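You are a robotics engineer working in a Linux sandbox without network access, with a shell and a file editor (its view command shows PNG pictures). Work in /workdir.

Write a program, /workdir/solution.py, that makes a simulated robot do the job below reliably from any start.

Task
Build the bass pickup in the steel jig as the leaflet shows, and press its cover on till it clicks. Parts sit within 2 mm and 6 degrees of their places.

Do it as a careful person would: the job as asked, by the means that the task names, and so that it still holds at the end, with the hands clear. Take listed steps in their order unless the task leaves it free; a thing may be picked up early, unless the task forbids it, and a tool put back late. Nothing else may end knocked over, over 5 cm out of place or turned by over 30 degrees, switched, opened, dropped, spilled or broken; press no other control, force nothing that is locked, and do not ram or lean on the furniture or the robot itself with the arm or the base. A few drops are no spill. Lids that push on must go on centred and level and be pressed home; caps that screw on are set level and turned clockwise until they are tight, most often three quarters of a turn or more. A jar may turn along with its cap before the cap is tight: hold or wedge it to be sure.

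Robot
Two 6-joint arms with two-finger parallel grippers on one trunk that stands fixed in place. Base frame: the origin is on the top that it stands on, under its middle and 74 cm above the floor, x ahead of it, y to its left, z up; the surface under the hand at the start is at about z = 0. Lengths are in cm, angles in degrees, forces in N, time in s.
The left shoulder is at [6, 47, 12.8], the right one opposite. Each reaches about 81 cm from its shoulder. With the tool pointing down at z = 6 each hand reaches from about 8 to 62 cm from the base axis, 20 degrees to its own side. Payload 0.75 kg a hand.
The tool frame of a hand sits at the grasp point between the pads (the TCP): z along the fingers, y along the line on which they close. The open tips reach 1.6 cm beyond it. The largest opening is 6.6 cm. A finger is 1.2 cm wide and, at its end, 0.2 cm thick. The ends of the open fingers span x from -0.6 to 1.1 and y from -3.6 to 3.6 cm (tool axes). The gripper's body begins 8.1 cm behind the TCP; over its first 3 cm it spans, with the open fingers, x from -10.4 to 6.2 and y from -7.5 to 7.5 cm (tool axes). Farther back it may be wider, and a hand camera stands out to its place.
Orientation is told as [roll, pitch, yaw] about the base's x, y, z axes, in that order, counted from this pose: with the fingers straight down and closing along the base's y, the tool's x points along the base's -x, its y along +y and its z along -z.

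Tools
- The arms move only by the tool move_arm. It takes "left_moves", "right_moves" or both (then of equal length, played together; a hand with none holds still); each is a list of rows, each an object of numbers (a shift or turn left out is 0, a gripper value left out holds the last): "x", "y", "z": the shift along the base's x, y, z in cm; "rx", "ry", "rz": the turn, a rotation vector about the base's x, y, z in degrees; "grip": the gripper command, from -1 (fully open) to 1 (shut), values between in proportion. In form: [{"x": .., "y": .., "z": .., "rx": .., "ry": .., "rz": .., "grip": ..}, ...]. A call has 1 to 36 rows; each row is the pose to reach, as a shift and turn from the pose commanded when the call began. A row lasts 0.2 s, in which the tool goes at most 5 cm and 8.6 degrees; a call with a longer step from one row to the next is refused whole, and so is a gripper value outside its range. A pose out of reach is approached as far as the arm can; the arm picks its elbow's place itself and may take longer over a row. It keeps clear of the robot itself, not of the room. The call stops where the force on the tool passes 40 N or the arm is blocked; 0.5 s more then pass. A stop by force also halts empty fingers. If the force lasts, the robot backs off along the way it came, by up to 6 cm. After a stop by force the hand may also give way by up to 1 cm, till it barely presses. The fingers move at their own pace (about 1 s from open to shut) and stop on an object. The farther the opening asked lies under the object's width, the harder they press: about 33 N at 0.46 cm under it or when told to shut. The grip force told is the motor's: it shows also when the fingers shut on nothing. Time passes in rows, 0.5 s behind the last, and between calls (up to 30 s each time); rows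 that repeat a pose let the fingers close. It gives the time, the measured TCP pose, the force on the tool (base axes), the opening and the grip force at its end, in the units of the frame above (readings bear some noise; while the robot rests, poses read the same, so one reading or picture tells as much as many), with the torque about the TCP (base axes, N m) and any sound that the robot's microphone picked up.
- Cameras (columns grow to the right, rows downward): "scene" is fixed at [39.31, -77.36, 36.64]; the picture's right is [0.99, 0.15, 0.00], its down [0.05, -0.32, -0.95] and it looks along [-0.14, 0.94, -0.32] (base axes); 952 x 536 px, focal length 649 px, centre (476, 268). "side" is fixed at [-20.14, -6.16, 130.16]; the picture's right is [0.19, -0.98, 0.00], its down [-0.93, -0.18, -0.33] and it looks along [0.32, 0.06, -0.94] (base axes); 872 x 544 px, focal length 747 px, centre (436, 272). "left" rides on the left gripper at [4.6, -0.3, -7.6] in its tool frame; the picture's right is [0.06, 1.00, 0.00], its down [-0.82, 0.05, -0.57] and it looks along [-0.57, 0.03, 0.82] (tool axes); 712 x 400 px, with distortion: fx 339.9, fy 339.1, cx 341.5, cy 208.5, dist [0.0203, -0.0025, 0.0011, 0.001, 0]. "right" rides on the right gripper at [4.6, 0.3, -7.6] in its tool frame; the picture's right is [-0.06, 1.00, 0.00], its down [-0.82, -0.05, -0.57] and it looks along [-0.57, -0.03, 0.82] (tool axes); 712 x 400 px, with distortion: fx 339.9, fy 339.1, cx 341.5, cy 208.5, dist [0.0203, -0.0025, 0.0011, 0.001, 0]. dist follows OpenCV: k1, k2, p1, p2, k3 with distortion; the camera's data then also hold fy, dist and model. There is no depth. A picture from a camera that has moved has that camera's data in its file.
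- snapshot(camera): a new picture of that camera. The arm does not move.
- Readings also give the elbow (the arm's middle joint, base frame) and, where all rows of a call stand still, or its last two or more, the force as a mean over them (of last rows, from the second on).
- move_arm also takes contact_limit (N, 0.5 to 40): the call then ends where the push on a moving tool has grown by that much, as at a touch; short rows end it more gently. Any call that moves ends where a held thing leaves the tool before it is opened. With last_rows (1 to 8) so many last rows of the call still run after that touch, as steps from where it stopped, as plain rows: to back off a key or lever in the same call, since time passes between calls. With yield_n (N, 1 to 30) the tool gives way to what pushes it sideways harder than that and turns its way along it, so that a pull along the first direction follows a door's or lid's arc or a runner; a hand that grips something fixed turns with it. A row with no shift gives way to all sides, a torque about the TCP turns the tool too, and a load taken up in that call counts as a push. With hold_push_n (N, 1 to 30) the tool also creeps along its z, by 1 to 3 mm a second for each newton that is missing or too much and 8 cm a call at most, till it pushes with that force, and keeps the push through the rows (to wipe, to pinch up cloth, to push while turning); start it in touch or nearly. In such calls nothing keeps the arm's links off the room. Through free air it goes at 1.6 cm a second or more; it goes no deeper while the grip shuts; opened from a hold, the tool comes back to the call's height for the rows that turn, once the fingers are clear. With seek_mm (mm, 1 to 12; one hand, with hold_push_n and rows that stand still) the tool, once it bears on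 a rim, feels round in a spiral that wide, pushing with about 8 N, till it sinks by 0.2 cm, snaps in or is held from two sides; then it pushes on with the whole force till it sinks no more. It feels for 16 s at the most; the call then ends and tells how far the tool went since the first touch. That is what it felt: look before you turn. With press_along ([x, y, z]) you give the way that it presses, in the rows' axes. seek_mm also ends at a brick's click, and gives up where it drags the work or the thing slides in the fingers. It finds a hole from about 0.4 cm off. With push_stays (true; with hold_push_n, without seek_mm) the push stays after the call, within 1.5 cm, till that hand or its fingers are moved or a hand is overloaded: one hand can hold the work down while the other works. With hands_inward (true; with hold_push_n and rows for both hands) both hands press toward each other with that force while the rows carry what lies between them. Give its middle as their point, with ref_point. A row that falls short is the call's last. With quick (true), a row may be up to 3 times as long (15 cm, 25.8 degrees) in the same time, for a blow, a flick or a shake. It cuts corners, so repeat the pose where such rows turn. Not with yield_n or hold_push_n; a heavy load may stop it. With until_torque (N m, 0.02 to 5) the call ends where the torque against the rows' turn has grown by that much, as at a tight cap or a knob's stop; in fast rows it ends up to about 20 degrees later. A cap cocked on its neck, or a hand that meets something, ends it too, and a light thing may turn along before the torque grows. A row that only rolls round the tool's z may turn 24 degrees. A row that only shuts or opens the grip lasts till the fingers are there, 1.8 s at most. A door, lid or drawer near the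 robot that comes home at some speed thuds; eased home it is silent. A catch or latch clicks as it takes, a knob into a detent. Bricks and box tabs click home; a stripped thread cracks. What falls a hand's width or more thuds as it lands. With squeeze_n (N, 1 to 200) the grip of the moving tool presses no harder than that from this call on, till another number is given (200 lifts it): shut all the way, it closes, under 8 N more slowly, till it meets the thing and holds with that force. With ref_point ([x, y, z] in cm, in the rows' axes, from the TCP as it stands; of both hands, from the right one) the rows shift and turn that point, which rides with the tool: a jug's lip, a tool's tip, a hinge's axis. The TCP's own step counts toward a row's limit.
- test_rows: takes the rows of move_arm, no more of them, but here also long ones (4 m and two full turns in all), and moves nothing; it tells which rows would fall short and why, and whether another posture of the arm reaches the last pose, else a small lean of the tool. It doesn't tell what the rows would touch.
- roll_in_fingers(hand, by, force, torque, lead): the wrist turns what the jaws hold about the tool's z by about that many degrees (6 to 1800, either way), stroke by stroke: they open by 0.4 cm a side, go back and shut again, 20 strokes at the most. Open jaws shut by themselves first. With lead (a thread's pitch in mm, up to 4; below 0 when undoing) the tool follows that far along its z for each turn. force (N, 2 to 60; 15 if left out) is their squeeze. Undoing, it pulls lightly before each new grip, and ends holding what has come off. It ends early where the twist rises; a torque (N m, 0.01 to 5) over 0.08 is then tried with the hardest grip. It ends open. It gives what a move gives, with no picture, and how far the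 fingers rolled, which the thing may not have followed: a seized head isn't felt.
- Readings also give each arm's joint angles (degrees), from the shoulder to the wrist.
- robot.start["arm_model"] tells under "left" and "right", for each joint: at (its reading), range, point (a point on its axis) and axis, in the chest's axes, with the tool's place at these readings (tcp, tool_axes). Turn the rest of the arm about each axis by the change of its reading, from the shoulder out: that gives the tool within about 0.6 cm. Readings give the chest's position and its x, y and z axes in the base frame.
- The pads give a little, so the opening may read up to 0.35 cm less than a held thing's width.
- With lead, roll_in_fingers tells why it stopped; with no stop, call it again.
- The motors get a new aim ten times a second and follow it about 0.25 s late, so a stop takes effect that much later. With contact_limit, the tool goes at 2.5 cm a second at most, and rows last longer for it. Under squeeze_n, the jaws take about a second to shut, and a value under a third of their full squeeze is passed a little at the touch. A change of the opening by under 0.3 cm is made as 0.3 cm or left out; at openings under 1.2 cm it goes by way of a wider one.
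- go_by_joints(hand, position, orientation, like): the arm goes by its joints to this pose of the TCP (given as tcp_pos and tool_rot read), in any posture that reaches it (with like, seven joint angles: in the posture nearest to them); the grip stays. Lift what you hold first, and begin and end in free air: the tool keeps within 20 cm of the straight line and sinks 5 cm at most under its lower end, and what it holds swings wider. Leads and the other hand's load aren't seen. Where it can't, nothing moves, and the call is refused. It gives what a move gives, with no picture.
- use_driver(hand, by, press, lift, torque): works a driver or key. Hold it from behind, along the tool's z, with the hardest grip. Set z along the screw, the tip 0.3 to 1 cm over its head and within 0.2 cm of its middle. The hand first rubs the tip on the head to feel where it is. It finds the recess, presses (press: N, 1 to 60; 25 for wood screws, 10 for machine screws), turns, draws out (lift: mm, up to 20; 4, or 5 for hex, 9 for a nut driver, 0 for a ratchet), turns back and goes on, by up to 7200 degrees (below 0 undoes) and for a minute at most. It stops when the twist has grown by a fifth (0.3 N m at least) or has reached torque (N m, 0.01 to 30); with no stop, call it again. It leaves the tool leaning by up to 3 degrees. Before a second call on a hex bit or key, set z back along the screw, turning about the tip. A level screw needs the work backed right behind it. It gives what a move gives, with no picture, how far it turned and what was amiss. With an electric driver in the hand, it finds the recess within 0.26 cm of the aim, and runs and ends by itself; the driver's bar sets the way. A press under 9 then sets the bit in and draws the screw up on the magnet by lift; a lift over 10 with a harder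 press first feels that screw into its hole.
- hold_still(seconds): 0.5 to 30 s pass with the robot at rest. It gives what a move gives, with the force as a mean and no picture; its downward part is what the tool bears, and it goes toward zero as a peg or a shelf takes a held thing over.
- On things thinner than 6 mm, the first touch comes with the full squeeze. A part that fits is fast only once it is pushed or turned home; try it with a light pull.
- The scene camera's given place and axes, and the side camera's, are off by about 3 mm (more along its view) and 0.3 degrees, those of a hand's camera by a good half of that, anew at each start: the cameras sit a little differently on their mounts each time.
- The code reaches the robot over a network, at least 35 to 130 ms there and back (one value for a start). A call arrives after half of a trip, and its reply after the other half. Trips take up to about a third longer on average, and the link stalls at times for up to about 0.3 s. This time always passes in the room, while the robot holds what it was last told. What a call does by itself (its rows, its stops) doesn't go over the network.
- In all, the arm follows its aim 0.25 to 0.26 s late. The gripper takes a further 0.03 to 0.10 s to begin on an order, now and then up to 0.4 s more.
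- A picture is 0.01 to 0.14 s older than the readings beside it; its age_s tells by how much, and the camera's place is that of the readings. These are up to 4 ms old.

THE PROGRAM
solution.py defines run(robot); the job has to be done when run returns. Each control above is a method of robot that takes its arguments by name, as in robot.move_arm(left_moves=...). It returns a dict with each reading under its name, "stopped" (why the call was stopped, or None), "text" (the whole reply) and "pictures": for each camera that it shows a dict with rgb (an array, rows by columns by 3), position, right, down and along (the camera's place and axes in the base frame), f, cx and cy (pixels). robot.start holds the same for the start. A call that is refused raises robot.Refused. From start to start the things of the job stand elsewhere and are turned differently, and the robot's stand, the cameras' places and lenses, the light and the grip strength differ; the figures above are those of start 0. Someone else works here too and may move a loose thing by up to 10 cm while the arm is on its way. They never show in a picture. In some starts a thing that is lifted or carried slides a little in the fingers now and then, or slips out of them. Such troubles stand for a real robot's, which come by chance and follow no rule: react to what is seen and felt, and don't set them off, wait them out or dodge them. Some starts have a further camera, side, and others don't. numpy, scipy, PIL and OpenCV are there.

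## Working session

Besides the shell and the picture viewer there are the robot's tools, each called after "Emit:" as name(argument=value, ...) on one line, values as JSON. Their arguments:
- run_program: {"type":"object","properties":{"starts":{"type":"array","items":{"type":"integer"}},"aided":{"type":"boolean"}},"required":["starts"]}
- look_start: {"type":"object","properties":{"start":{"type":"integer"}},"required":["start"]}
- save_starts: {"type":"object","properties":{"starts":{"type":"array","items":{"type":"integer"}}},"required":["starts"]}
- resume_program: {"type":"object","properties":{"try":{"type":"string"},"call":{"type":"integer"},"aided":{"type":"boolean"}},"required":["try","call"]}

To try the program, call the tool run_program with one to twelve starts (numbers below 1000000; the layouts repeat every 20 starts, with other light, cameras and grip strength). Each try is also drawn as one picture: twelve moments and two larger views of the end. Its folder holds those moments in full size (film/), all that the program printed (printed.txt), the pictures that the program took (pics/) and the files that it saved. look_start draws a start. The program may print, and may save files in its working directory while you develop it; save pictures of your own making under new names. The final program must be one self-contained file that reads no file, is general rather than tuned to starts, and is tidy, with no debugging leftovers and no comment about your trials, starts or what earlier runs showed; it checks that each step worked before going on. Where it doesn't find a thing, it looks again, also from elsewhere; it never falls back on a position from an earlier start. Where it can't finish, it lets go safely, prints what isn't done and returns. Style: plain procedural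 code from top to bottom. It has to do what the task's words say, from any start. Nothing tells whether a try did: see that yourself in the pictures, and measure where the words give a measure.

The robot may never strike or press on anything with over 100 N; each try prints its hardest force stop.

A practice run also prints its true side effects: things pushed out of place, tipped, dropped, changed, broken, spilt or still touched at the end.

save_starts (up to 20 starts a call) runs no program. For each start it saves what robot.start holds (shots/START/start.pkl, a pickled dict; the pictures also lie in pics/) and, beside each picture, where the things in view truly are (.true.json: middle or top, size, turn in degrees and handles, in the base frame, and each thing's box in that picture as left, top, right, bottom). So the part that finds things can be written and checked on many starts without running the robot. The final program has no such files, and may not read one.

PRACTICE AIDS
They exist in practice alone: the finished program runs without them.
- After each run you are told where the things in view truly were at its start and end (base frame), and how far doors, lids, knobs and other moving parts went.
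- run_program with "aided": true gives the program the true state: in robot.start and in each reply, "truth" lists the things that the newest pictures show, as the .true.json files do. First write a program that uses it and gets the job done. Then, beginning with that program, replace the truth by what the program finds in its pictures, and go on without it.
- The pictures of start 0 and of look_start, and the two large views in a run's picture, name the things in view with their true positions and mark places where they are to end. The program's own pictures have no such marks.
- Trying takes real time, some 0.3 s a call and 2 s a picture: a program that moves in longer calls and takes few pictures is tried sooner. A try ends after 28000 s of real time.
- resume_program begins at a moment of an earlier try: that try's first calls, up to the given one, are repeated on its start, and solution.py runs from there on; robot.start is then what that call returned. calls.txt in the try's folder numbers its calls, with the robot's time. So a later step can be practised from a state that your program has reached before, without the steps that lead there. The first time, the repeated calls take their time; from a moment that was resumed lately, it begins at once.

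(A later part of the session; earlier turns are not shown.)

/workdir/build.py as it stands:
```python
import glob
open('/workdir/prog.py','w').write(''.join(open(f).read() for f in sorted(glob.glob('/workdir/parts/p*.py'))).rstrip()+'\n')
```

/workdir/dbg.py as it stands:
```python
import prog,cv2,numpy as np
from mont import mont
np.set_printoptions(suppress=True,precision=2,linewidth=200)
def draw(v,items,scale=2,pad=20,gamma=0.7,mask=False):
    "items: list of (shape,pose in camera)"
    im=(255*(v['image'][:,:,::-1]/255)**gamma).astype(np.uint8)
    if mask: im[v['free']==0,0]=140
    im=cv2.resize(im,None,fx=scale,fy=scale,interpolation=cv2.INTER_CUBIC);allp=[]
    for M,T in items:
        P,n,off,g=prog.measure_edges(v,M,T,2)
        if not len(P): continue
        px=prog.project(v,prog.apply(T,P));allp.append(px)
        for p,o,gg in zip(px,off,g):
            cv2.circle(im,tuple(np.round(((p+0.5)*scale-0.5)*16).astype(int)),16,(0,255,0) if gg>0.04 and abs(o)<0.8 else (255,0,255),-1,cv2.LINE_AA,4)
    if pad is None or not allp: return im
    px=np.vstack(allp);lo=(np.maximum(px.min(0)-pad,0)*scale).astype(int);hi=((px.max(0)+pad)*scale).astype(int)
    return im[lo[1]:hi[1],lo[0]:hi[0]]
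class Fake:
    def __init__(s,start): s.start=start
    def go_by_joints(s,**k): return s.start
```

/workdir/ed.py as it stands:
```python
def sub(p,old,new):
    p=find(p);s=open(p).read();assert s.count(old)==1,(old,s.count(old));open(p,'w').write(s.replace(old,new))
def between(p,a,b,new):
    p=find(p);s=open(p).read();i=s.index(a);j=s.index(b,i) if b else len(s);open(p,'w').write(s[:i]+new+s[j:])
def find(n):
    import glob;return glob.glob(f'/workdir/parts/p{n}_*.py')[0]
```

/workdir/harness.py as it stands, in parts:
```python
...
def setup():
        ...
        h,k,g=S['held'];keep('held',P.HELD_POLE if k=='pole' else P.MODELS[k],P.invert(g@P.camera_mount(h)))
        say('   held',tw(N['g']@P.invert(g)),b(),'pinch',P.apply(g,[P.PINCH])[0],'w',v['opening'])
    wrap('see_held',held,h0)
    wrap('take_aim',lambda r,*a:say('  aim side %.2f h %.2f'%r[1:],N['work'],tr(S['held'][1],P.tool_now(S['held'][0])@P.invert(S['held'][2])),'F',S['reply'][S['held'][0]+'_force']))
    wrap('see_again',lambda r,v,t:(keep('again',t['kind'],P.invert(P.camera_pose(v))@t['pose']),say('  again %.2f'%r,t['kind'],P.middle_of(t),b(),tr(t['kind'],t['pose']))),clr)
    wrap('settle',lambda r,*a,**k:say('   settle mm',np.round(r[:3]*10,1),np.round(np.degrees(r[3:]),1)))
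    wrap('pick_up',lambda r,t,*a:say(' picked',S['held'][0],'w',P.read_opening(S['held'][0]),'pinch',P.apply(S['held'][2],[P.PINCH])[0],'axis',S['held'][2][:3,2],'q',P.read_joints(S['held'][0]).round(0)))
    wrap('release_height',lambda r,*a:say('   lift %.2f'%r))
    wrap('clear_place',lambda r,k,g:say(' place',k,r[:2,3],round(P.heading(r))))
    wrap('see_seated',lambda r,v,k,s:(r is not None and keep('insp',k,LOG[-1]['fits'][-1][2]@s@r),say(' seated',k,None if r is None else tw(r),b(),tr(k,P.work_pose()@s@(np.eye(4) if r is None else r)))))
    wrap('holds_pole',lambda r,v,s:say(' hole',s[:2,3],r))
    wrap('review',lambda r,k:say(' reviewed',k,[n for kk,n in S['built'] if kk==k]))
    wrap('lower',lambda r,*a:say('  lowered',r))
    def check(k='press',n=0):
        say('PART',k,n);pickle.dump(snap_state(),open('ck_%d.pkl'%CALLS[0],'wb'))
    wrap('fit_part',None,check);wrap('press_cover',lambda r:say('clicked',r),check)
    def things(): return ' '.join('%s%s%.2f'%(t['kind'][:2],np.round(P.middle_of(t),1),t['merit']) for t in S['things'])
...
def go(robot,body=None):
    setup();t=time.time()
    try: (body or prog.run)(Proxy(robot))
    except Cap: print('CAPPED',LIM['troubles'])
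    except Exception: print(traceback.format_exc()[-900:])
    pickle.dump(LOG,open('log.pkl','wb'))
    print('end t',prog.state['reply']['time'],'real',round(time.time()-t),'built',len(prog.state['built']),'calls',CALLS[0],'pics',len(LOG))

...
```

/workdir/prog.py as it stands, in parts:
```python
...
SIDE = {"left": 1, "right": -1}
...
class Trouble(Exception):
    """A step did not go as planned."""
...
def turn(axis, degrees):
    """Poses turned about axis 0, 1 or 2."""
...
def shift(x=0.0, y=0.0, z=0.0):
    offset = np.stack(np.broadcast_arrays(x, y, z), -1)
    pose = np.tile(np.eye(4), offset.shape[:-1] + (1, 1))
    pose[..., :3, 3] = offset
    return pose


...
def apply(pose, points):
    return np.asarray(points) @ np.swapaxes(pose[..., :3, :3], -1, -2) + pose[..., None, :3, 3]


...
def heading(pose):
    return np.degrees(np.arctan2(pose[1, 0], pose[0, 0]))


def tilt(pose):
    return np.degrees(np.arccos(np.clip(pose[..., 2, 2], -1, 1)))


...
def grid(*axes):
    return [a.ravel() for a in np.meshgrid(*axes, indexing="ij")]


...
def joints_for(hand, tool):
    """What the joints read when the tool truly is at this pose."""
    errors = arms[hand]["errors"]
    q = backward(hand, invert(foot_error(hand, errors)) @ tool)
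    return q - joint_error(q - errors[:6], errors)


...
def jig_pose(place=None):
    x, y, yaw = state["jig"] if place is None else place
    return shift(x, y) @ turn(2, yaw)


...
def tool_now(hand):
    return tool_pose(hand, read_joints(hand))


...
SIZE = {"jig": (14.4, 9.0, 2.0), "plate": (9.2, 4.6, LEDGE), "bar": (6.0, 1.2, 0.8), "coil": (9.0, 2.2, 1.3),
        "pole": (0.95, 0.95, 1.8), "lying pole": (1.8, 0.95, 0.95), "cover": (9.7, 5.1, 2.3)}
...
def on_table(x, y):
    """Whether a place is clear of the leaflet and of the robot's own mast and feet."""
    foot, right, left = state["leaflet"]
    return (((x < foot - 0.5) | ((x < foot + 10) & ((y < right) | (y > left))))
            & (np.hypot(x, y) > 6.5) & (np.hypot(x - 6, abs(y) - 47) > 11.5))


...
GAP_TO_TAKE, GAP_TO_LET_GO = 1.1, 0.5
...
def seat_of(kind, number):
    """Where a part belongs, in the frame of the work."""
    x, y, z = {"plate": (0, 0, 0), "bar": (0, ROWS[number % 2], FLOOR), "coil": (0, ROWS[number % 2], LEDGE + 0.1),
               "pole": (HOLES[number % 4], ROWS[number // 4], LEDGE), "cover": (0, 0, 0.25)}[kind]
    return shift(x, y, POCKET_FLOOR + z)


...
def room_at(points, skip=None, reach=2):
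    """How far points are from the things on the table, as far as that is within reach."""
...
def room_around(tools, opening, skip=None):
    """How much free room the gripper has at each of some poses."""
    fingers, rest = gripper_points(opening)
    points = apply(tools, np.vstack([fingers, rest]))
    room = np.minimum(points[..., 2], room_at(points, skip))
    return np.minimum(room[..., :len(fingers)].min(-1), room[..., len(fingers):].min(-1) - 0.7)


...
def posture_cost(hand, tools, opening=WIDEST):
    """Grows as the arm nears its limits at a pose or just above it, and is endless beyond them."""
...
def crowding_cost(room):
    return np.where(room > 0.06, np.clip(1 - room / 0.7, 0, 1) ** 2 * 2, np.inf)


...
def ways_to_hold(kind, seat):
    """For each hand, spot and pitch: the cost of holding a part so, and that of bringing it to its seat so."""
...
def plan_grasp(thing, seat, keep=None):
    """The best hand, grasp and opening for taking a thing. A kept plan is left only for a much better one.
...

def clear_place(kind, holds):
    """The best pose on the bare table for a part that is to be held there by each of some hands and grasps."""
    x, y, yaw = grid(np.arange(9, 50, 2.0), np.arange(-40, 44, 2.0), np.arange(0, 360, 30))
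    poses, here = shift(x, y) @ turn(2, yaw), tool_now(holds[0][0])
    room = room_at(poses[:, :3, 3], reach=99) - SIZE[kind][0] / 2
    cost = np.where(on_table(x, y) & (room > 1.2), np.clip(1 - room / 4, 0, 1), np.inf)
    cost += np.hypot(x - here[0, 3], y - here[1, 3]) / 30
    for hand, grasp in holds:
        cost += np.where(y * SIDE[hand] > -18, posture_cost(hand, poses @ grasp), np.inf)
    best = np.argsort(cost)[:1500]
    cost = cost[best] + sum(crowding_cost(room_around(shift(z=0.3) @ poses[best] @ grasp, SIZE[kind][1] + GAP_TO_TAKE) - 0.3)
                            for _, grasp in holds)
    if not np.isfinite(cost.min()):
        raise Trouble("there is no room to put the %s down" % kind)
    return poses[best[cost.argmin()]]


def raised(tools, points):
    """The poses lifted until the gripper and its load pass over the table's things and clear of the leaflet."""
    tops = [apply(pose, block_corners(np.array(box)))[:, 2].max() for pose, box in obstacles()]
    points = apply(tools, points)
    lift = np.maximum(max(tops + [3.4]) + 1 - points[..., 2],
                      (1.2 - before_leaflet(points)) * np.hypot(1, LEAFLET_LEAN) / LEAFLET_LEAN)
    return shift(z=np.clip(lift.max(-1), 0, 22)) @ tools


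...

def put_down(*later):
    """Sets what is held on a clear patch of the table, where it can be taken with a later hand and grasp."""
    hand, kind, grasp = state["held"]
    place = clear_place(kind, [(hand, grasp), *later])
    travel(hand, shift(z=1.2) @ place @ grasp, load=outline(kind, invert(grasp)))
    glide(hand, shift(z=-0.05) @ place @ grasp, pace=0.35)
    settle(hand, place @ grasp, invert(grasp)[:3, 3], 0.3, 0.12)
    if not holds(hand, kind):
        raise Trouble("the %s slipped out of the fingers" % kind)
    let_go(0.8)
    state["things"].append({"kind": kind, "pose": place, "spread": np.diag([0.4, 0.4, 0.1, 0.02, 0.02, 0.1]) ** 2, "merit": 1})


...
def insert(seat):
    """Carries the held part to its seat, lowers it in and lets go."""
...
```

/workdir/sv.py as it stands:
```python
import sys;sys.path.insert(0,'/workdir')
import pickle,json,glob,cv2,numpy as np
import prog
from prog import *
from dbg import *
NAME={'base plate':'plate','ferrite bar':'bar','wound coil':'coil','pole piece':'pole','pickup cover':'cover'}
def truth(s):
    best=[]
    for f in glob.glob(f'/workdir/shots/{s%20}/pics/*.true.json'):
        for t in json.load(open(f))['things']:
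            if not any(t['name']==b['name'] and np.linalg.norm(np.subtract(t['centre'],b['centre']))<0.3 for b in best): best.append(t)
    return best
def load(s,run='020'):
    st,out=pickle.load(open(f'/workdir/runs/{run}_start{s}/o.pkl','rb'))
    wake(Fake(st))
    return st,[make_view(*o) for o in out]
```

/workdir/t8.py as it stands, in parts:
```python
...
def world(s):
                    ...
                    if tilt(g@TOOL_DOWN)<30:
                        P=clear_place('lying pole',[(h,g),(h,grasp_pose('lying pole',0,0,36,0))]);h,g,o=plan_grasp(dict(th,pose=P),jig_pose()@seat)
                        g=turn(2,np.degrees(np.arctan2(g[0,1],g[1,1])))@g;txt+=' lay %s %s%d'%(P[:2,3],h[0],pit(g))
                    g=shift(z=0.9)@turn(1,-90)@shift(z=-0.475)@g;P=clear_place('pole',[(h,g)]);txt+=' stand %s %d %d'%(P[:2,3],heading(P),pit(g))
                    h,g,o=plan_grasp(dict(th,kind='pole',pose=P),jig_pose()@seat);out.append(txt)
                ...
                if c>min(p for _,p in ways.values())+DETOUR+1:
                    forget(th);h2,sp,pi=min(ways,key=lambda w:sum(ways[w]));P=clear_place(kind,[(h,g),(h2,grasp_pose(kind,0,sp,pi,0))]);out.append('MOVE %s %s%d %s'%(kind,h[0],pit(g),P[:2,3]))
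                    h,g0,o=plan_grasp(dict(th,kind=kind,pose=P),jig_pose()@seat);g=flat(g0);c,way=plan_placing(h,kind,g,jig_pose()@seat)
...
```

```bash
cd /workdir; cat > solution.py <<'EOF'
import sys;sys.path.insert(0,'/workdir')
import harness
def run(robot): harness.go(robot)
EOF
for e in -2.5 0 1; do ERR="[$e,0,0,0,0,0]" python3 t8.py 6 13 16; done
```

```text
6 pl:l p32 r0 u4 c2.0 l0.0|MOVE bar l23 [25.  4.]|ba:r p32 r0 u1 c3.8 l0.2|ba:l p32 r5 u0 c2.1 l0.2|**coil FAIL [14.2 26.3] there is no room to put the coil down|co:l p-24 r0 u-1 c3.1 l0.4|l24|r36|F0.1|r40|r24|r16|r16|r16|LY r0 lay [ 31. -36.] r36 stand [ 31. -36.] 119 -54|r16|co:r p-32 r0 u-3 c0.8 l0.0 13.4
13 pl:l p-16 r0 u-4 c0.5 l0.0|F1.6|ba:l p-16 r-10 u0 c4.0 l0.3|ba:l p8 r0 u0 c1.0 l0.1|co:l p32 r0 u1 c0.6 l0.0|co:l p24 r0 u-1 c0.2 l0.5|r24|r40|r36|r32|r24|r24|r24|l24|**cover FAIL [ 24.7 -12.3] there is no room to put the cover down 9.0
16 pl:l p-24 r0 u-4 c1.0 l0.0|MOVE bar l-31 [25.  6.]|ba:l p32 r0 u0 c3.7 l0.2|ba:l p-24 r0 u0 c1.1 l0.2|co:l p32 r0 u3 c2.3 l0.0|co:l p24 r0 u1 c0.8 l0.4|r24|r24|r32|r24|r16|r16|r24|r24|co:l p-32 r0 u-3 c0.6 l0.0 10.7
6 pl:l p-24 r0 u-4 c0.8 l0.0|F1.7|ba:l p31 r10 u1 c2.9 l0.3|ba:l p24 r0 u0 c0.6 l0.2|**coil FAIL [14.2 26.3] there is no room to put the coil down|co:l p24 r0 u1 c0.7 l0.4|l24|r32|F0.1|r40|F2.0|r16|r8|r8|r16|LY r0 lay [ 31. -36.] r36 stand [ 31. -36.] 90 -54|r16|co:r p-16 r0 u-3 c0.7 l0.0 11.1
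13 pl:l p-8 r0 u-4 c0.1 l0.0|F1.7|ba:l p-16 r-5 u-0 c1.2 l0.2|ba:l p8 r0 u0 c0.0 l0.1|co:l p16 r0 u0 c0.8 l0.0|co:l p-8 r0 u-1 c0.1 l0.4|r24|r36|r32|r24|r16|r16|r16|l16|co:l p0 r-10 u-3 c0.7 l0.0 8.1
16 pl:l p-16 r0 u-4 c0.5 l0.0|ba:l p-24 r-10 u0 c2.3 l0.2|ba:l p8 r0 u0 c0.7 l0.1|co:l p32 r0 u1 c0.7 l0.0|co:l p16 r0 u0 c0.3 l0.4|r16|r16|r32|r24|r16|r16|r16|r16|co:l p-16 r0 u-3 c0.6 l0.0 9.2
6 pl:l p-16 r0 u-4 c0.8 l0.0|ba:l p31 r10 u0 c1.9 l0.2|ba:l p24 r0 u0 c0.2 l0.1|**coil FAIL [14.2 26.3] there is no room to put the coil down|co:l p16 r0 u-1 c0.8 l0.4|l24|r32|F0.9|r40|F2.0|r16|r8|r8|r8|LY r0 lay [ 31. -36.] r36 stand [ 31. -36.] 119 -54|r8|co:r p-8 r0 u-3 c0.8 l0.0 11.8
13 pl:l p-8 r0 u-4 c0.0 l0.0|F1.7|ba:l p-16 r-5 u-0 c0.6 l0.2|ba:l p8 r0 u0 c0.0 l0.1|co:l p16 r0 u-1 c0.6 l0.0|co:l p0 r0 u-1 c0.1 l0.4|r16|r32|r32|r24|r16|r16|r16|r16|co:r p-16 r0 u-3 c3.2 l0.0 8.2
16 pl:l p-16 r0 u-4 c0.1 l0.0|ba:l p-24 r-10 u0 c1.1 l0.2|ba:l p8 r0 u0 c0.5 l0.1|co:l p24 r0 u1 c0.7 l0.0|co:l p16 r0 u-1 c0.2 l0.4|r16|r16|r32|r24|r8|r16|r16|r16|co:l p-16 r0 u-3 c0.2 l0.0 9.4
```

```bash
cd /workdir; cat > t41.py <<'EOF'
from t8 import *
world(6)
state['built']=[('plate',0),('bar',0),('bar',1)]
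state['things']=[t for t in state['things'] if t['kind'] not in('plate','bar')]
for t in state['things']: print(t['kind'],t['pose'][:3,3].round(1),round(heading(t['pose'])),round(tilt(t['pose'])))
th=[t for t in state['things'] if t['kind']=='coil'][0]
seat=jig_pose()@seat_of('coil',0)
ways=ways_to_hold('coil',seat)
for w,c in ways.items():
    if np.isfinite(c[1]): print(w,np.round(c,1))
h,g,o=plan_grasp(th,seat);print(h,g.round(2),o,joints_for(h,th['pose']@g))
EOF
python3 t41.py
```

```text
coil [14.2 26.3  0.8] -111 9
coil [25.6 15.7  1. ] -153 0
pole [ 23.5 -14.2   0.9] -178 0
pole [  1.2 -30.5   0. ] -130 0
pole [  4.1 -34.4   0. ] -47 0
pole [ 10.3 -34.    0. ] 85 0
pole [ 18.5 -14.3   0.9] -152 0
pole [ 21.5 -29.7   0.9] -86 0
pole [ 28.6 -17.    0.9] -84 0
lying pole [ 18.5 -31.2   0. ] 90 0
cover [ 23.2 -21.6   1. ] -89 0
('left', -1.0, -32) [1.7 2.9]
('left', -1.0, -24) [1.  3.9]
('left', -1.0, 32) [1.3 3.5]
('left', 0.5, -32) [1.9 3.5]
('left', 0.5, 24) [0.9 3.8]
('left', 0.5, 32) [1.5 2.9]
('left', -2.5, -32) [2.2 2.2]
('left', -2.5, -24) [1.5 3.2]
('left', 2.5, 24) [1.6 2.9]
('left', 2.5, 32) [2.2 1.9]
('right', -1.0, -32) [1.7 1.1]
('right', -1.0, -24) [1.  2.2]
('right', -1.0, -16) [0.5 3.2]
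('right', -1.0, 16) [0.3 3.8]
('right', -1.0, 24) [0.7 2.7]
('right', -1.0, 32) [1.3 1.7]
('right', 0.5, -32) [1.9 1.7]
('right', 0.5, -24) [1.2 2.8]
('right', 0.5, -16) [0.7 3.9]
('right', 0.5, 16) [0.5 3.1]
('right', 0.5, 24) [0.9 2.1]
('right', 0.5, 32) [1.5 1. ]
('right', -2.5, -32) [2.2 0.6]
('right', -2.5, -24) [1.5 1.4]
('right', -2.5, -16) [1.  2.6]
('right', -2.5, -8) [0.6 3.8]
('right', -2.5, 24) [1.2 3.4]
('right', -2.5, 32) [1.8 2.5]
('right', 2.5, -32) [2.6 2.7]
('right', 2.5, -24) [1.9 3.6]
('right', 2.5, 8) [1.  3.4]
('right', 2.5, 16) [1.2 2.4]
('right', 2.5, 24) [1.6 1.2]
('right', 2.5, 32) [2.2 0.6]
left [[ 1.   -0.    0.    0.64]
 [-0.   -1.    0.   -0.  ]
 [ 0.    0.   -1.    2.5 ]
 [ 0.    0.    0.    1.  ]] 3.3000000000000003 [ 65.85 -16.38 148.7    5.76  39.59 130.67]
```

```bash
cd /workdir; cat > e1.py <<'EOF'
from ed import *
between(5,"def clear_place","def raised",'''def holding_cost(kind, hand, tools):
    """The cost of having a hand at each of some poses by a part on the table."""
    cost = np.where(tools[:, 1, 3] * SIDE[hand] > -18, posture_cost(hand, tools), np.inf)
    near = np.isfinite(cost)
    if near.any():
        cost[near] += crowding_cost(room_around(shift(z=0.3) @ tools[near], SIZE[kind][1] + GAP_TO_TAKE) - 0.3)
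    return cost


def clear_place(hand, kind, grasp, later=None):
    """The best pose on the bare table for a held part, if it is to be taken again with a later hand and grasp."""
    x, y, yaw = grid(np.arange(9, 50, 2.0), np.arange(-40, 44, 2.0), np.arange(0, 360, 30))
    poses, here = shift(x, y) @ turn(2, yaw), tool_now(hand)
    underside = np.stack(grid(np.linspace(-0.5, 0.5, 7), [-0.5, 0, 0.5], [0]), 1) * SIZE[kind]
    room = room_at(apply(poses, underside), reach=99).min(-1)
    cost = np.clip(1 - room / 4, 0, 1) + np.hypot(x - here[0, 3], y - here[1, 3]) / 30
    poses, cost = (values[on_table(x, y) & (room > 1.3)] for values in (poses, cost))
    cost += holding_cost(kind, hand, poses @ grasp)
    poses, cost = (values[np.isfinite(cost)] for values in (poses, cost))
    if not len(cost):
        raise Trouble("there is no room to put the %s down" % kind)
    if later:
        cost += np.min([holding_cost(kind, later[0], poses @ spin @ later[1]) for spin in turn(2, [0, 180])], 0).clip(0, 12)
    return poses[cost.argmin()]


''')
sub(7,'''def put_down(*later):''','''def put_down(later=None):''')
sub(7,'''clear_place(kind, [(hand, grasp), *later])''','''clear_place(hand, kind, grasp, later)''')
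EOF
python3 e1.py; python3 build.py
sed -i "s/clear_place('lying pole',\[(h,g),(h,grasp_pose('lying pole',0,0,36,0))\])/clear_place(h,'lying pole',g,(h,grasp_pose('lying pole',0,0,36,0)))/; s/clear_place('pole',\[(h,g)\])/clear_place(h,'pole',g)/; s/clear_place(kind,\[(h,g),(h2,grasp_pose(kind,0,sp,pi,0))\])/clear_place(h,kind,g,(h2,grasp_pose(kind,0,sp,pi,0)))/" t8.py
sed -i "s/wrap('clear_place',lambda r,k,g:say/wrap('clear_place',lambda r,h,k,*a:say/" harness.py
for e in -2.5 0 1; do ERR="[$e,0,0,0,0,0]" python3 t8.py 6 13 16; done
```

```text
6 pl:l p32 r0 u4 c2.0 l0.0|MOVE bar l23 [25.  2.]|ba:r p32 r0 u1 c3.8 l0.2|ba:l p32 r5 u0 c2.1 l0.2|MOVE coil l0 [25.  0.]|co:r p-32 r0 u-2 c3.0 l0.0|co:l p-24 r0 u-1 c3.1 l0.4|l24|r36|F0.1|r40|r24|r16|r16|r16|LY r0 lay [ 31. -36.] r36 stand [ 31. -36.] 90 -54|r16|co:r p-32 r0 u-3 c0.8 l0.0 13.8
13 pl:l p-16 r0 u-4 c0.5 l0.0|F1.6|ba:l p-16 r-10 u0 c4.0 l0.3|ba:l p8 r0 u0 c1.0 l0.1|co:l p32 r0 u1 c0.6 l0.0|co:l p24 r0 u-1 c0.2 l0.5|r24|r40|r36|r32|r24|r24|r24|l24|MOVE cover r0 [25.  4.]|co:l p-24 r0 u-3 c0.1 l0.0 10.2
16 pl:l p-24 r0 u-4 c1.0 l0.0|MOVE bar l-31 [25.  4.]|F-2.1|ba:l p32 r0 u0 c3.7 l0.2|ba:l p-24 r0 u0 c1.1 l0.2|co:l p32 r0 u3 c2.3 l0.0|co:l p24 r0 u1 c0.8 l0.4|r24|r24|r32|r24|r16|r16|r24|r24|co:l p-32 r0 u-3 c0.6 l0.0 10.5
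6 pl:l p-24 r0 u-4 c0.8 l0.0|F1.7|ba:l p31 r10 u1 c2.9 l0.3|ba:l p24 r0 u0 c0.6 l0.2|MOVE coil l0 [25.  2.]|co:r p32 r0 u1 c1.0 l0.0|co:l p24 r0 u1 c0.7 l0.4|l24|r32|F0.1|r40|F2.0|r16|r8|r8|r16|LY r0 lay [ 31. -36.] r36 stand [ 31. -36.] 90 -54|r16|co:r p-16 r0 u-3 c0.7 l0.0 12.6
13 pl:l p-8 r0 u-4 c0.1 l0.0|F1.7|ba:l p-16 r-5 u-0 c1.2 l0.2|ba:l p8 r0 u0 c0.0 l0.1|co:l p16 r0 u0 c0.8 l0.0|co:l p-8 r0 u-1 c0.1 l0.4|r24|r36|r32|r24|r16|r16|r16|l16|co:l p0 r-10 u-3 c0.7 l0.0 7.7
16 pl:l p-16 r0 u-4 c0.5 l0.0|ba:l p-24 r-10 u0 c2.3 l0.2|ba:l p8 r0 u0 c0.7 l0.1|co:l p32 r0 u1 c0.7 l0.0|co:l p16 r0 u0 c0.3 l0.4|r16|r16|r32|r24|r16|r16|r16|r16|co:l p-16 r0 u-3 c0.6 l0.0 8.6
6 pl:l p-16 r0 u-4 c0.8 l0.0|ba:l p31 r10 u0 c1.9 l0.2|ba:l p24 r0 u0 c0.2 l0.1|MOVE coil l0 [25.  0.]|co:r p24 r0 u1 c1.0 l0.0|co:l p16 r0 u-1 c0.8 l0.4|l24|r32|F0.9|r40|F2.0|r16|r8|r8|r8|LY r0 lay [ 31. -36.] r36 stand [ 31. -36.] 90 -54|r8|co:r p-8 r0 u-3 c0.8 l0.0 12.5
13 pl:l p-8 r0 u-4 c0.0 l0.0|F1.7|ba:l p-16 r-5 u-0 c0.6 l0.2|ba:l p8 r0 u0 c0.0 l0.1|co:l p16 r0 u-1 c0.6 l0.0|co:l p0 r0 u-1 c0.1 l0.4|r16|r32|r32|r24|r16|r16|r16|r16|co:r p-16 r0 u-3 c3.2 l0.0 8.4
16 pl:l p-16 r0 u-4 c0.1 l0.0|ba:l p-24 r-10 u0 c1.1 l0.2|ba:l p8 r0 u0 c0.5 l0.1|co:l p24 r0 u1 c0.7 l0.0|co:l p16 r0 u-1 c0.2 l0.4|r16|r16|r32|r24|r8|r16|r16|r16|co:l p-16 r0 u-3 c0.2 l0.0 9.3
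```

Emit:
run_program(starts=[6,13,16,8], aided=true)

```text
start 6: the program ran to its end; ended at 964 s after 505 calls; force stops 0; side effects: none; picture: runs/032_start6/film.png
truly, at the start (base frame, cm): base plate middle [29.8, 26.3, 1.6], turned -157.0 degrees; ferrite bar middle [7.7, 16.7, 2.0], turned -89.0 degrees; wound coil middle [14.2, 26.4, 1.4], turned -111.0 degrees; ferrite bar middle [12.3, 16.7, 2.0], turned -89.0 degrees; wound coil middle [25.6, 15.7, 1.6], turned -153.0 degrees; pole piece middle [23.5, -14.2, 1.8], turned -178.0 degrees; pole piece middle [1.2, -30.5, 0.9], turned -130.0 degrees; pole piece middle [4.1, -34.4, 0.9], turned -47.0 degrees; pole piece middle [10.3, -34.0, 0.9], turned 85.0 degrees; pole piece middle [18.5, -14.3, 1.8], turned -152.0 degrees; pole piece middle [21.5, -29.7, 1.8], turned -86.0 degrees; pole piece middle [28.6, -17.0, 1.8], turned -84.0 degrees; pole piece middle [18.5, -31.2, 0.5], turned -175.0 degrees; pickup cover middle [23.2, -21.6, 2.1], turned -89.0 degrees; leaflet middle [42.5, -2.0, 13.3], turned -90.0 degrees; steel pickup jig middle [15.0, -2.0, 1.0], turned -90.0 degrees
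truly, at the end (base frame, cm): base plate middle [15.0, -1.9, 2.6], turned -90.0 degrees; ferrite bar middle [16.1, -2.0, 2.4], turned -89.0 degrees; wound coil middle [16.1, -1.9, 3.5], turned 90.0 degrees; ferrite bar middle [13.8, -2.0, 2.4], turned -90.0 degrees; wound coil middle [13.8, -1.9, 3.5], turned 90.0 degrees; pole piece middle [13.8, -4.6, 3.7], turned 151.0 degrees; pole piece middle [16.1, -2.8, 3.7], turned 122.0 degrees; pole piece middle [13.8, 0.8, 3.7], turned -165.0 degrees; pole piece middle [16.1, -4.6, 3.7], turned -85.0 degrees; pole piece middle [16.1, -1.0, 3.7], turned 129.0 degrees; pole piece middle [13.8, -1.0, 3.7], turned 148.0 degrees; pole piece middle [13.8, -2.8, 3.7], turned 124.0 degrees; pole piece middle [16.1, 0.8, 3.7], turned 15.0 degrees; pickup cover middle [15.0, -1.9, 3.2], turned -90.0 degrees; pole board middle [17.2, -21.7, 0.7], turned -89.0 degrees; coil board middle [17.5, 16.9, 0.8], turned -89.0 degrees
the plate is not where it was
the right arm cannot reach there
The pickup is built and its cover has clicked home.
end t 964.1 real 1079 built 14 calls 505 pics 149

start 13: the program ran to its end; ended at 922 s after 471 calls; force stops 0; side effects: none; picture: runs/032_start13/film.png
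truly, at the start (base frame, cm): base plate middle [26.6, 28.1, 1.8], turned -88.0 degrees; ferrite bar middle [8.0, 27.3, 2.0], turned -88.0 degrees; wound coil middle [28.9, 36.9, 1.5], turned -157.0 degrees; ferrite bar middle [12.6, 27.5, 2.0], turned -88.0 degrees; wound coil middle [20.8, 27.8, 1.6], turned -88.0 degrees; pole piece middle [15.8, -21.9, 0.9], turned 131.0 degrees; pole piece middle [0.8, -20.3, 0.9], turned 49.0 degrees; pole piece middle [2.3, -16.7, 0.9], turned -101.0 degrees; pole piece middle [10.3, -25.1, 0.9], turned 7.0 degrees; pole piece middle [16.7, -14.4, 1.8], turned -115.0 degrees; pole piece middle [17.1, -17.8, 1.8], turned -83.0 degrees; pole piece middle [24.3, -20.0, 1.8], turned 42.0 degrees; pole piece middle [15.0, -4.2, 1.8], turned 118.0 degrees; pickup cover middle [24.7, -12.3, 2.1], turned -176.0 degrees; leaflet middle [42.8, 11.1, 13.3], turned -91.0 degrees; pole board middle [17.0, -12.5, 0.7], turned -90.0 degrees
truly, at the end (base frame, cm): base plate middle [15.0, 8.0, 2.6], turned 90.0 degrees; ferrite bar middle [16.1, 8.0, 2.4], turned -90.0 degrees; wound coil middle [16.1, 8.0, 3.5], turned 90.0 degrees; ferrite bar middle [13.8, 8.0, 2.4], turned 90.0 degrees; wound coil middle [13.8, 8.0, 3.5], turned 90.0 degrees; pole piece middle [16.1, 7.1, 3.7], turned -8.0 degrees; pole piece middle [16.1, 8.9, 3.7], turned -14.0 degrees; pole piece middle [16.1, 10.6, 3.7], turned -165.0 degrees; pole piece middle [16.1, 5.3, 3.7], turned -43.0 degrees; pole piece middle [13.8, 8.9, 3.7], turned -167.0 degrees; pole piece middle [13.8, 7.1, 3.7], turned -136.0 degrees; pole piece middle [13.8, 5.3, 3.7], turned -14.0 degrees; pole piece middle [13.8, 10.6, 3.7], turned -167.0 degrees; pickup cover middle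 [15.0, 8.0, 3.2], turned 90.0 degrees; coil board middle [17.8, 27.7, 0.8], turned -88.0 degrees; pole board middle [17.0, -12.5, 0.7], turned -90.0 degrees
the left arm was stopped: stopped in row 6 (left hand): the held thing left the tool; the commanded pose is now the measured one
The pickup is built and its cover has clicked home.
end t 922.4 real 1005 built 14 calls 471 pics 139

start 16: the program ran to its end; ended at 1098 s after 569 calls; force stops 0; side effects: none; picture: runs/032_start16/film.png
truly, at the start (base frame, cm): base plate middle [25.8, 23.5, 1.8], turned -90.0 degrees; ferrite bar middle [7.2, 23.5, 2.0], turned -90.0 degrees; wound coil middle [30.1, 30.8, 1.5], turned -179.0 degrees; ferrite bar middle [11.8, 23.5, 2.0], turned -90.0 degrees; wound coil middle [18.6, 15.4, 1.6], turned -14.0 degrees; pole piece middle [14.2, -16.6, 1.8], turned -174.0 degrees; pole piece middle [10.0, -32.4, 0.9], turned -32.0 degrees; pole piece middle [2.1, -25.6, 0.9], turned 45.0 degrees; pole piece middle [5.8, -28.7, 0.9], turned 153.0 degrees; pole piece middle [17.9, -13.2, 1.8], turned -151.0 degrees; pole piece middle [17.1, -9.1, 1.8], turned -98.0 degrees; pole piece middle [25.2, -22.4, 1.8], turned -103.0 degrees; pole piece middle [28.2, -22.3, 1.8], turned -157.0 degrees; pickup cover middle [23.6, -15.2, 2.1], turned -87.0 degrees; leaflet middle [42.7, 3.3, 13.3], turned -90.0 degrees; steel pickup jig middle [15.0, 3.0, 1.0], turned -90.0 degrees
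truly, at the end (base frame, cm): base plate middle [15.0, 3.0, 2.6], turned -90.0 degrees; ferrite bar middle [13.8, 3.1, 2.4], turned -90.0 degrees; wound coil middle [13.8, 3.0, 3.5], turned 90.0 degrees; ferrite bar middle [16.1, 3.0, 2.4], turned -90.0 degrees; wound coil middle [16.1, 3.0, 3.5], turned -90.0 degrees; pole piece middle [13.8, 3.9, 3.7], turned -162.0 degrees; pole piece middle [16.1, 2.1, 3.7], turned -151.0 degrees; pole piece middle [16.1, 5.7, 3.7], turned -30.0 degrees; pole piece middle [16.1, 3.9, 3.7], turned 109.0 degrees; pole piece middle [13.8, 5.7, 3.7], turned -136.0 degrees; pole piece middle [16.1, 0.3, 3.7], turned -51.0 degrees; pole piece middle [13.8, 2.1, 3.7], turned 51.0 degrees; pole piece middle [13.8, 0.3, 3.7], turned 153.0 degrees; pickup cover middle [15.0, 3.0, 3.2], turned -90.0 degrees; coil board middle [17.0, 23.5, 0.8], turned -90.0 degrees; pole board middle [17.6, -15.5, 0.7], turned -87.0 degrees
the right arm cannot reach there
the pole does not go into its seat
The pickup is built and its cover has clicked home.
end t 1098.1 real 1256 built 14 calls 569 pics 172

start 8: the program ran to its end; ended at 1060 s after 555 calls; force stops 0; side effects: none; picture: runs/032_start8/film.png
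truly, at the start (base frame, cm): base plate middle [43.0, 34.4, 1.8], turned -179.0 degrees; ferrite bar middle [22.2, 28.5, 2.0], turned -90.0 degrees; wound coil middle [21.9, 20.1, 1.6], turned -167.0 degrees; ferrite bar middle [26.8, 28.5, 2.0], turned -90.0 degrees; wound coil middle [42.8, 23.2, 1.6], turned -54.0 degrees; pole piece middle [36.3, -4.9, 1.8], turned 150.0 degrees; pole piece middle [18.9, -20.9, 0.9], turned -87.0 degrees; pole piece middle [24.5, -22.9, 0.9], turned 93.0 degrees; pole piece middle [21.8, -15.6, 1.8], turned 83.0 degrees; pole piece middle [42.2, -5.3, 1.8], turned 145.0 degrees; pole piece middle [45.5, -8.2, 0.5], turned -95.0 degrees; pole piece middle [32.1, -12.0, 1.8], turned -70.0 degrees; pole piece middle [42.6, -15.9, 1.8], turned -145.0 degrees; pickup cover middle [38.0, -12.5, 2.1], turned -90.0 degrees; pole board middle [32.0, -12.5, 0.7], turned -90.0 degrees; coil board middle [32.0, 28.5, 0.8], turned -90.0 degrees
truly, at the end (base frame, cm): base plate middle [30.0, 8.0, 2.6], turned 90.0 degrees; ferrite bar middle [28.9, 8.0, 2.4], turned -90.0 degrees; wound coil middle [31.2, 8.0, 3.5], turned -90.0 degrees; ferrite bar middle [31.2, 8.0, 2.4], turned -90.0 degrees; wound coil middle [28.9, 8.0, 3.5], turned -90.0 degrees; pole piece middle [28.9, 5.3, 3.7], turned 148.0 degrees; pole piece middle [31.2, 5.3, 3.7], turned -1.0 degrees; pole piece middle [28.9, 10.7, 3.7], turned -59.0 degrees; pole piece middle [31.2, 7.1, 3.7], turned -4.0 degrees; pole piece middle [28.9, 7.1, 3.7], turned 119.0 degrees; pole piece middle [31.2, 10.7, 3.7], turned -32.0 degrees; pole piece middle [28.9, 8.9, 3.7], turned -118.0 degrees; pole piece middle [31.2, 8.9, 3.7], turned -179.0 degrees; pickup cover middle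 [30.0, 8.0, 3.2], turned -90.0 degrees; coil board middle [32.0, 28.5, 0.8], turned -90.0 degrees; pole board middle [32.0, -12.5, 0.7], turned -90.0 degrees
the lying pole is not where it was
The pickup is built and its cover has clicked home.
end t 1059.8 real 1147 built 14 calls 555 pics 162
```

```bash
cd /workdir; for s in 6 13 16 8; do echo == $s; grep -n "TROUBLE\|REPLY\|SHORT\|PUSH" runs/032_start$s/log.txt | cut -c1-250; done; grep -B14 -A12 "cannot reach" runs/032_start6/log.txt | cut -c1-260
```

```text
== 6
5: 142 #70 v26 TROUBLE in approach the plate is not where it was
144: 495 #261 v80 TROUBLE in glide the right arm cannot reach there
326: 953 #502 v148 PUSH 22 snap None [-0.4, 0.6, 0.4] [2.2, -5.5, 25.7]
== 13
7: 138 #68 v24 REPLY move_arm stopped in row 6 (left hand): the held thing left the tool; the commanded pose is now the measured one None
8: 143 #70 v24 TROUBLE in send the left arm was stopped: stopped in row 6 (left hand): the held thing left the tool; the commanded pose is now the measured one
290: 912 #468 v138 PUSH 22 snap None [1.2, 4.1, 25.9] [0.3, 0.8, -0.2]
== 16
104: 421 #204 v61 TROUBLE in glide the right arm cannot reach there
163: 581 #293 v86 TROUBLE in insert the pole does not go into its seat
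383:1087 #566 v171 PUSH 22 snap None [3.3, 2.5, 26.5] [0.3, -0.3, -0.3]
== 8
246: 825 #444 v134 TROUBLE in approach the lying pole is not where it was
326:1046 #551 v161 PUSH 22 snap None [-1.5, 5.9, 23.5] [-0.1, 0.7, 0.5]
 461 #243 v74    settle mm [ 0.   0.  -0.2] [ 0.3 -0.1  0. ]
 461 #244 v75   aim side 0.06 h 1.76 work [-0.3 -0.8  0.2] off [-0.1  0.5] sh 0.76/202 | est-true [ 0.3 -0.1  0.1] tilt 1/0 F [-2.3, -4.6, -0.9]
 461 #244 v75    lift 0.16
 464 #246 v76   aim side 0.04 h 0.71 work [-0.4 -1.3  0.1] off [0.  0.5] sh 0.77/184 | est-true [0.3 0.  0. ] tilt 0/0 F [0.0, 1.4, 0.0]
 464 #246 v76   lowered 0.7092778337248902
 464 #246 v76    lift 0.16
 473 #251 v77  hole [-0.9   1.18] True
 473 #251 v77 PART pole 2
 478 #253 v78   again 0.07 pole [ 21.84 -29.67   1.82] sh 0.00/0 | est-true [0.3 0.  0. ] tilt 0/0
 482 #255 v79   again 0.04 pole [ 21.85 -29.71   1.82] sh 0.00/0 | est-true [ 0.4 -0.   0. ] tilt 0/0
 487 #258 v79    settle mm [ 0.4  0.2 -0.8] [-0.1 -0.2 -0.2]
 489 #259 v79  picked right w 0.81 pinch [-0.04  0.    1.43] axis [-0.28  0.   -0.96] q [ 37.  -1. 133.  13.  62.  29.]
 495 #261 v80    held mm [-4.6  3.1  0.9] deg [ 1.  18.8 -0.2] sh 0.68/39 pinch [-0.03 -0.28  1.41] w 0.81
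 495 #261 v80   aim side 0.22 h 2.36 work [ 0.  -0.7  0.3] off [0.3 0.3] sh 0.91/144 | est-true [0.5 0.3 0.1] tilt 18/0 F [-1.0, -4.9, -1.3]
 495 #261 v80 TROUBLE in glide the right arm cannot reach there
 495 #261 v80  place pole [25. -2.] 0
 504 #263 v80    settle mm [ 0.9 -1.2 -0.7] [-0.3 -0.2 -0.1]
 509 #265 v80 PART pole 2
 514 #267 v81   again 0.36 pole [25.32 -2.15  0.9 ] sh 0.00/0 | est-true [0.2 0.  0. ] tilt 0/0
 517 #269 v82   again 0.06 pole [25.38 -2.17  0.9 ] sh 0.00/0 | est-true [0.3 0.  0. ] tilt 0/0
 524 #273 v82    settle mm [ 0.1 -0.7  0. ] [-0.3  0.2 -0.2]
 526 #274 v82  picked right w 0.81 pinch [0.06 0.   1.34] axis [-0.27  0.   -0.96] q [65. 46. 58.  3. 92.  3.]
 534 #277 v83    held mm [ 0.1  0.  -0.1] deg [ 0.   0.3 -0. ] sh 0.96/23 pinch [ 0.04 -0.    1.36] w 0.81
 534 #277 v83   aim side 0.04 h 2.31 work [-0.2 -0.9  0.1] off [0.4 0.3] sh 0.87/151 | est-true [ 0.4 -0.  -0.1] tilt 0/0 F [0.8, -0.1, -1.7]
 539 #280 v83    settle mm [-0.7 -0.3 -0.6] [-0.3  0.2 -0.1]
 539 #281 v84   aim side 0.05 h 1.80 work [-0.1 -0.8  0.3] off [0.6 0.2] sh 0.90/146 | est-true [ 0.3 -0.  -0.1] tilt 1/0 F [1.7, 5.2, 3.3]
 539 #281 v84    lift 0.20
```

```bash
cd /workdir; grep -B8 -A3 "cannot reach" runs/032_start16/log.txt | cut -c1-230; echo; grep -B48 -A6 "does not go" runs/032_start16/log.txt | cut -c1-200
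```

```text
 376 #187 v58  seated coil mm [ 0.5  0.4 -0. ] deg [-0.1 -0.2  0.2] sh 0.86/162 | est-true [-0.2  0.1  0. ] tilt 0/0
 376 #187 v58 PART pole 0
 397 #193 v59   again 0.07 pole [ 28.03 -22.18   1.82] sh 0.00/0 | est-true [-0.2  0.1  0. ] tilt 0/0
 400 #195 v60   again 0.02 pole [ 28.04 -22.19   1.81] sh 0.00/0 | est-true [-0.2  0.1  0. ] tilt 0/0
 406 #198 v60    settle mm [0.3 0.1 1. ] [-0.  -0.   0.3]
 408 #199 v60  picked right w 0.79 pinch [0.03 0.   1.29] axis [-0.41  0.   -0.91] q [  61.   -2.  137.  -37.   31. -112.]
 421 #204 v61    held mm [-3.  -0.2 -0.4] deg [-0.4  9.8  0. ] sh 1.00/24 pinch [0.11 0.01 1.37] w 0.78
 421 #204 v61   aim side 0.03 h 2.68 work [ 0.2 -0.3 -0.7] off [-0.5 -0.6] sh 0.73/176 | est-true [-0.2  0.3 -0. ] tilt 10/0 F [-1.9, -11.8, -2.5]
 421 #204 v61 TROUBLE in glide the right arm cannot reach there
 421 #204 v61  place pole [25.  0.] 120
 434 #208 v61    settle mm [-0.2 -0.5  0. ] [-0.2 -0.1 -0.2]
 438 #210 v61 PART pole 0

 470 #226 v65   aim side 0.10 h 1.86 work [-0.6 -0.4 -0.4] off [-0.3 -0.4] sh 0.79/174 | est-true [-0.1  0.   0. ] tilt 1/1 F [-2.1, -7.3, -1.9]
 474 #228 v65    settle mm [ 0.1 -0.3  0.4] [-0.2 -0.   0. ]
 474 #229 v66   aim side 0.02 h 1.70 work [-0.4 -0.2 -0.3] off [-0.2 -0.4] sh 0.78/173 | est-true [-0.2  0.1 -0. ] tilt 0/0 F [0.0, 0.0, -0.4]
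 474 #229 v66    lift 0.24
 477 #231 v67   aim side 0.12 h 0.80 work [ 0.1 -0.9 -0.2] off [-0.1 -0.4] sh 0.67/155 | est-true [-0.2  0.1 -0. ] tilt 0/0 F [0.3, 0.0, 1.5]
 477 #231 v67   lowered 0.795703243255204
 477 #231 v67    lift 0.24
 486 #236 v68  hole [-2.7   1.18] True
 486 #236 v68 PART pole 1
 491 #238 v69   again 0.03 pole [ 25.01 -22.24   1.8 ] sh 0.00/0 | est-true [-0.2  0.2 -0. ] tilt 0/0
 494 #240 v70   again 0.02 pole [ 24.99 -22.23   1.79] sh 0.00/0 | est-true [-0.2  0.2 -0. ] tilt 0/0
 502 #244 v70    settle mm [-0.1  0.3  0.8] [ 0.1 -0.1 -0. ]
 503 #245 v70  picked right w 0.8 pinch [0.03 0.   1.32] axis [-0.41  0.   -0.91] q [ 41.  -4. 140.  30.  33. 100.]
 508 #247 v71    held mm [ 6.5 -0.6  1.3] deg [ -0.2 -21.   -0. ] sh 0.75/25 pinch [-0.15  0.06  1.33] w 0.8
 508 #247 v71   aim side 1.92 h 2.55 work [-0.3 -0.3  0.3] off [-0.2 -0. ] sh 0.81/198 | est-true [ 0.  -0.2  0.1] tilt 21/1 F [-0.4, -3.5, -0.6]
 514 #250 v71    settle mm [-0.2  0.5  0.1] [ 0.1 -0.1 -0.3]
 514 #251 v72   aim side 0.08 h 1.73 work [-0.1 -0.   0.4] off [-0.2 -0. ] sh 0.84/183 | est-true [-0.  -0.2  0.1] tilt 0/21 F [-5.0, -7.7, -1.6]
 514 #251 v72    lift 0.60
 518 #253 v73   aim side 0.06 h 1.30 work [0.7 0.3 0.4] off [-0.  0.] sh 0.83/126 | est-true [-0.  -0.1  0. ] tilt 1/21 F [1.6, 4.0, 2.4]
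 520 #255 v74   aim side 0.15 h 1.31 work [0.7 0.  0.1] off [0.1 0. ] sh 0.83/172 | est-true [-0.  -0.1  0. ] tilt 1/22 F [-0.2, -0.5, 2.9]
 523 #256 v74   lowered None
 525 #258 v75    held mm [-3.6  0.7  0.5] deg [ 0.1 10.8 -0. ] sh 0.70/23 pinch [-0.03 -0.01  1.3 ] w 0.8
 525 #258 v75   aim side 1.32 h 2.71 work [ 0.3 -0.5  1. ] off [0.1 0. ] sh 0.82/169 | est-true [-0.1  0.1  0.1] tilt 11/21 F [4.0, 4.1, 1.7]
 531 #261 v75    settle mm [ 0.8 -1.6 -1.3] [-0.1 -0.1 -0.3]
 531 #262 v76   aim side 0.13 h 1.92 work [ 0.6 -0.1  0.6] off [ 0.2 -0.1] sh 0.75/179 | est-true [-0.1  0.1  0.1] tilt 0/10 F [2.2, 5.1, 2.5]
 534 #264 v76    settle mm [0.6 0.3 0.3] [ 0.  -0.  -0.4]
 534 #265 v77   aim side 0.07 h 1.72 work [0.5 0.  0.5] off [ 0.3 -0.2] sh 0.75/185 | est-true [-0.1  0.   0.1] tilt 0/10 F [0.4, 2.9, 1.1]
 534 #265 v77    lift 0.68
 537 #267 v78   aim side 0.15 h 1.29 work [0.6 0.2 0.5] off [ 0.3 -0.3] sh 0.80/176 | est-true [-0.1  0.1  0.1] tilt 0/10 F [0.3, 2.4, 5.5]
 540 #268 v78   lowered None
 543 #270 v79    held mm [-1.8 -0.2  0. ] deg [-0.2  6.  -0. ] sh 1.00/20 pinch [0.01 0.01 1.3 ] w 0.8
 543 #270 v79   aim side 1.82 h 2.43 work [ 0.4 -0.3  0.2] off [ 0.4 -0.2] sh 0.79/201 | est-true [-0.2  0.   0. ] tilt 6/10 F [1.0, 3.0, 0.1]
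 548 #273 v79    settle mm [-0.1 -0.3 -0.7] [-0.4  0.2 -0.3]
 548 #274 v80   aim side inf h 1.80 work [ 0.4 -0.2  0.4] off [ 0.4 -0.2] sh 0.83/186 | est-true [-0.1  0.1  0.1] tilt 0/4 F [1.5, 2.2, 0.1]
 553 #277 v81    held mm [-0.1 -0.   0.2] deg [ 0.   0.5 -0. ] sh 1.00/18 pinch [0.01 0.01 1.29] w 0.8
 553 #277 v81   aim side 2.02 h 2.88 work [ 0.2 -0.2  0.4] off [ 0.4 -0.1] sh 0.83/206 | est-true [-0.1  0.1  0.1] tilt 1/4 F [2.1, 4.7, 2.8]
 560 #280 v81    settle mm [ 0.7 -0.5 -0.3] [-0.  0.  0.]
 560 #281 v82   aim side 0.07 h 1.80 work [ 0.2 -0.1  0.2] off [ 0.5 -0.1] sh 0.83/183 | est-true [-0.2  0.1  0.1] tilt 0/3 F [-1.2, -2.8, -0.3]
 560 #281 v82    lift 0.60
 563 #283 v83   aim side 0.28 h 1.33 work [ 0.1 -0.2  0.4] off [ 0.5 -0.1] sh 0.82/177 | est-true [-0.2  0.1  0.1] tilt 0/3 F [3.4, 5.2, 6.2]
 566 #284 v83   lowered None
 568 #286 v84    held mm [-0.   0.   0.1] deg [-0. -0. -0.] sh 1.00/19 pinch [0.02 0.01 1.27] w 0.8
 568 #286 v84   aim side 2.09 h 2.74 work [ 0.2 -0.3  0.5] off [ 0.5 -0.1] sh 0.84/213 | est-true [-0.2  0.1  0.1] tilt 0/3 F [1.0, 2.5, 1.3]
 574 #289 v84    settle mm [-0.4 -0.2 -0.2] [ 0.4 -0.1  0.1]
 574 #290 v85   aim side 0.06 h 1.80 work [ 0.4 -0.1  0.2] off [ 0.5 -0.1] sh 0.81/183 | est-true [-0.2  0.2  0.1] tilt 1/2 F [-4.0, -10.7, -3.4]
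 574 #290 v85    lift 0.60
 578 #292 v86   aim side 0.34 h 1.36 work [ 0.3 -0.2  0.3] off [ 0.5 -0. ] sh 0.81/173 | est-true [-0.2  0.1  0.1] tilt 0/3 F [0.6, 3.1, 3.1]
 581 #293 v86   lowered None
 581 #293 v86 TROUBLE in insert the pole does not go into its seat
 581 #293 v86  place pole [25.  2.] -90
 590 #295 v86    settle mm [-1.2 -1.2 -0.9] [-0.2  0.  -0. ]
 594 #297 v86 PART pole 1
 607 #302 v87   again 0.18 pole [25.15  2.09  0.9 ] sh 0.00/0 | est-true [-0.1  0.1 -0. ] tilt 0/0
 610 #304 v88   again 0.01 pole [25.16  2.09  0.9 ] sh 0.00/0 | est-true [-0.1  0.1 -0. ] tilt 0/0
 616 #307 v88    settle mm [-0.4 -0.3 -0.4] [0.2 0.1 0.2]
```

```bash
cd /workdir; python3 lg.py 32 16 3:250:130:430:290 61 63 71 72 75 79 81 84 89; cp tmp/v.png tmp/v1.png; python3 lg.py 32 6 3:250:130:430:290 80 83 74
```

```text
(no output)
```

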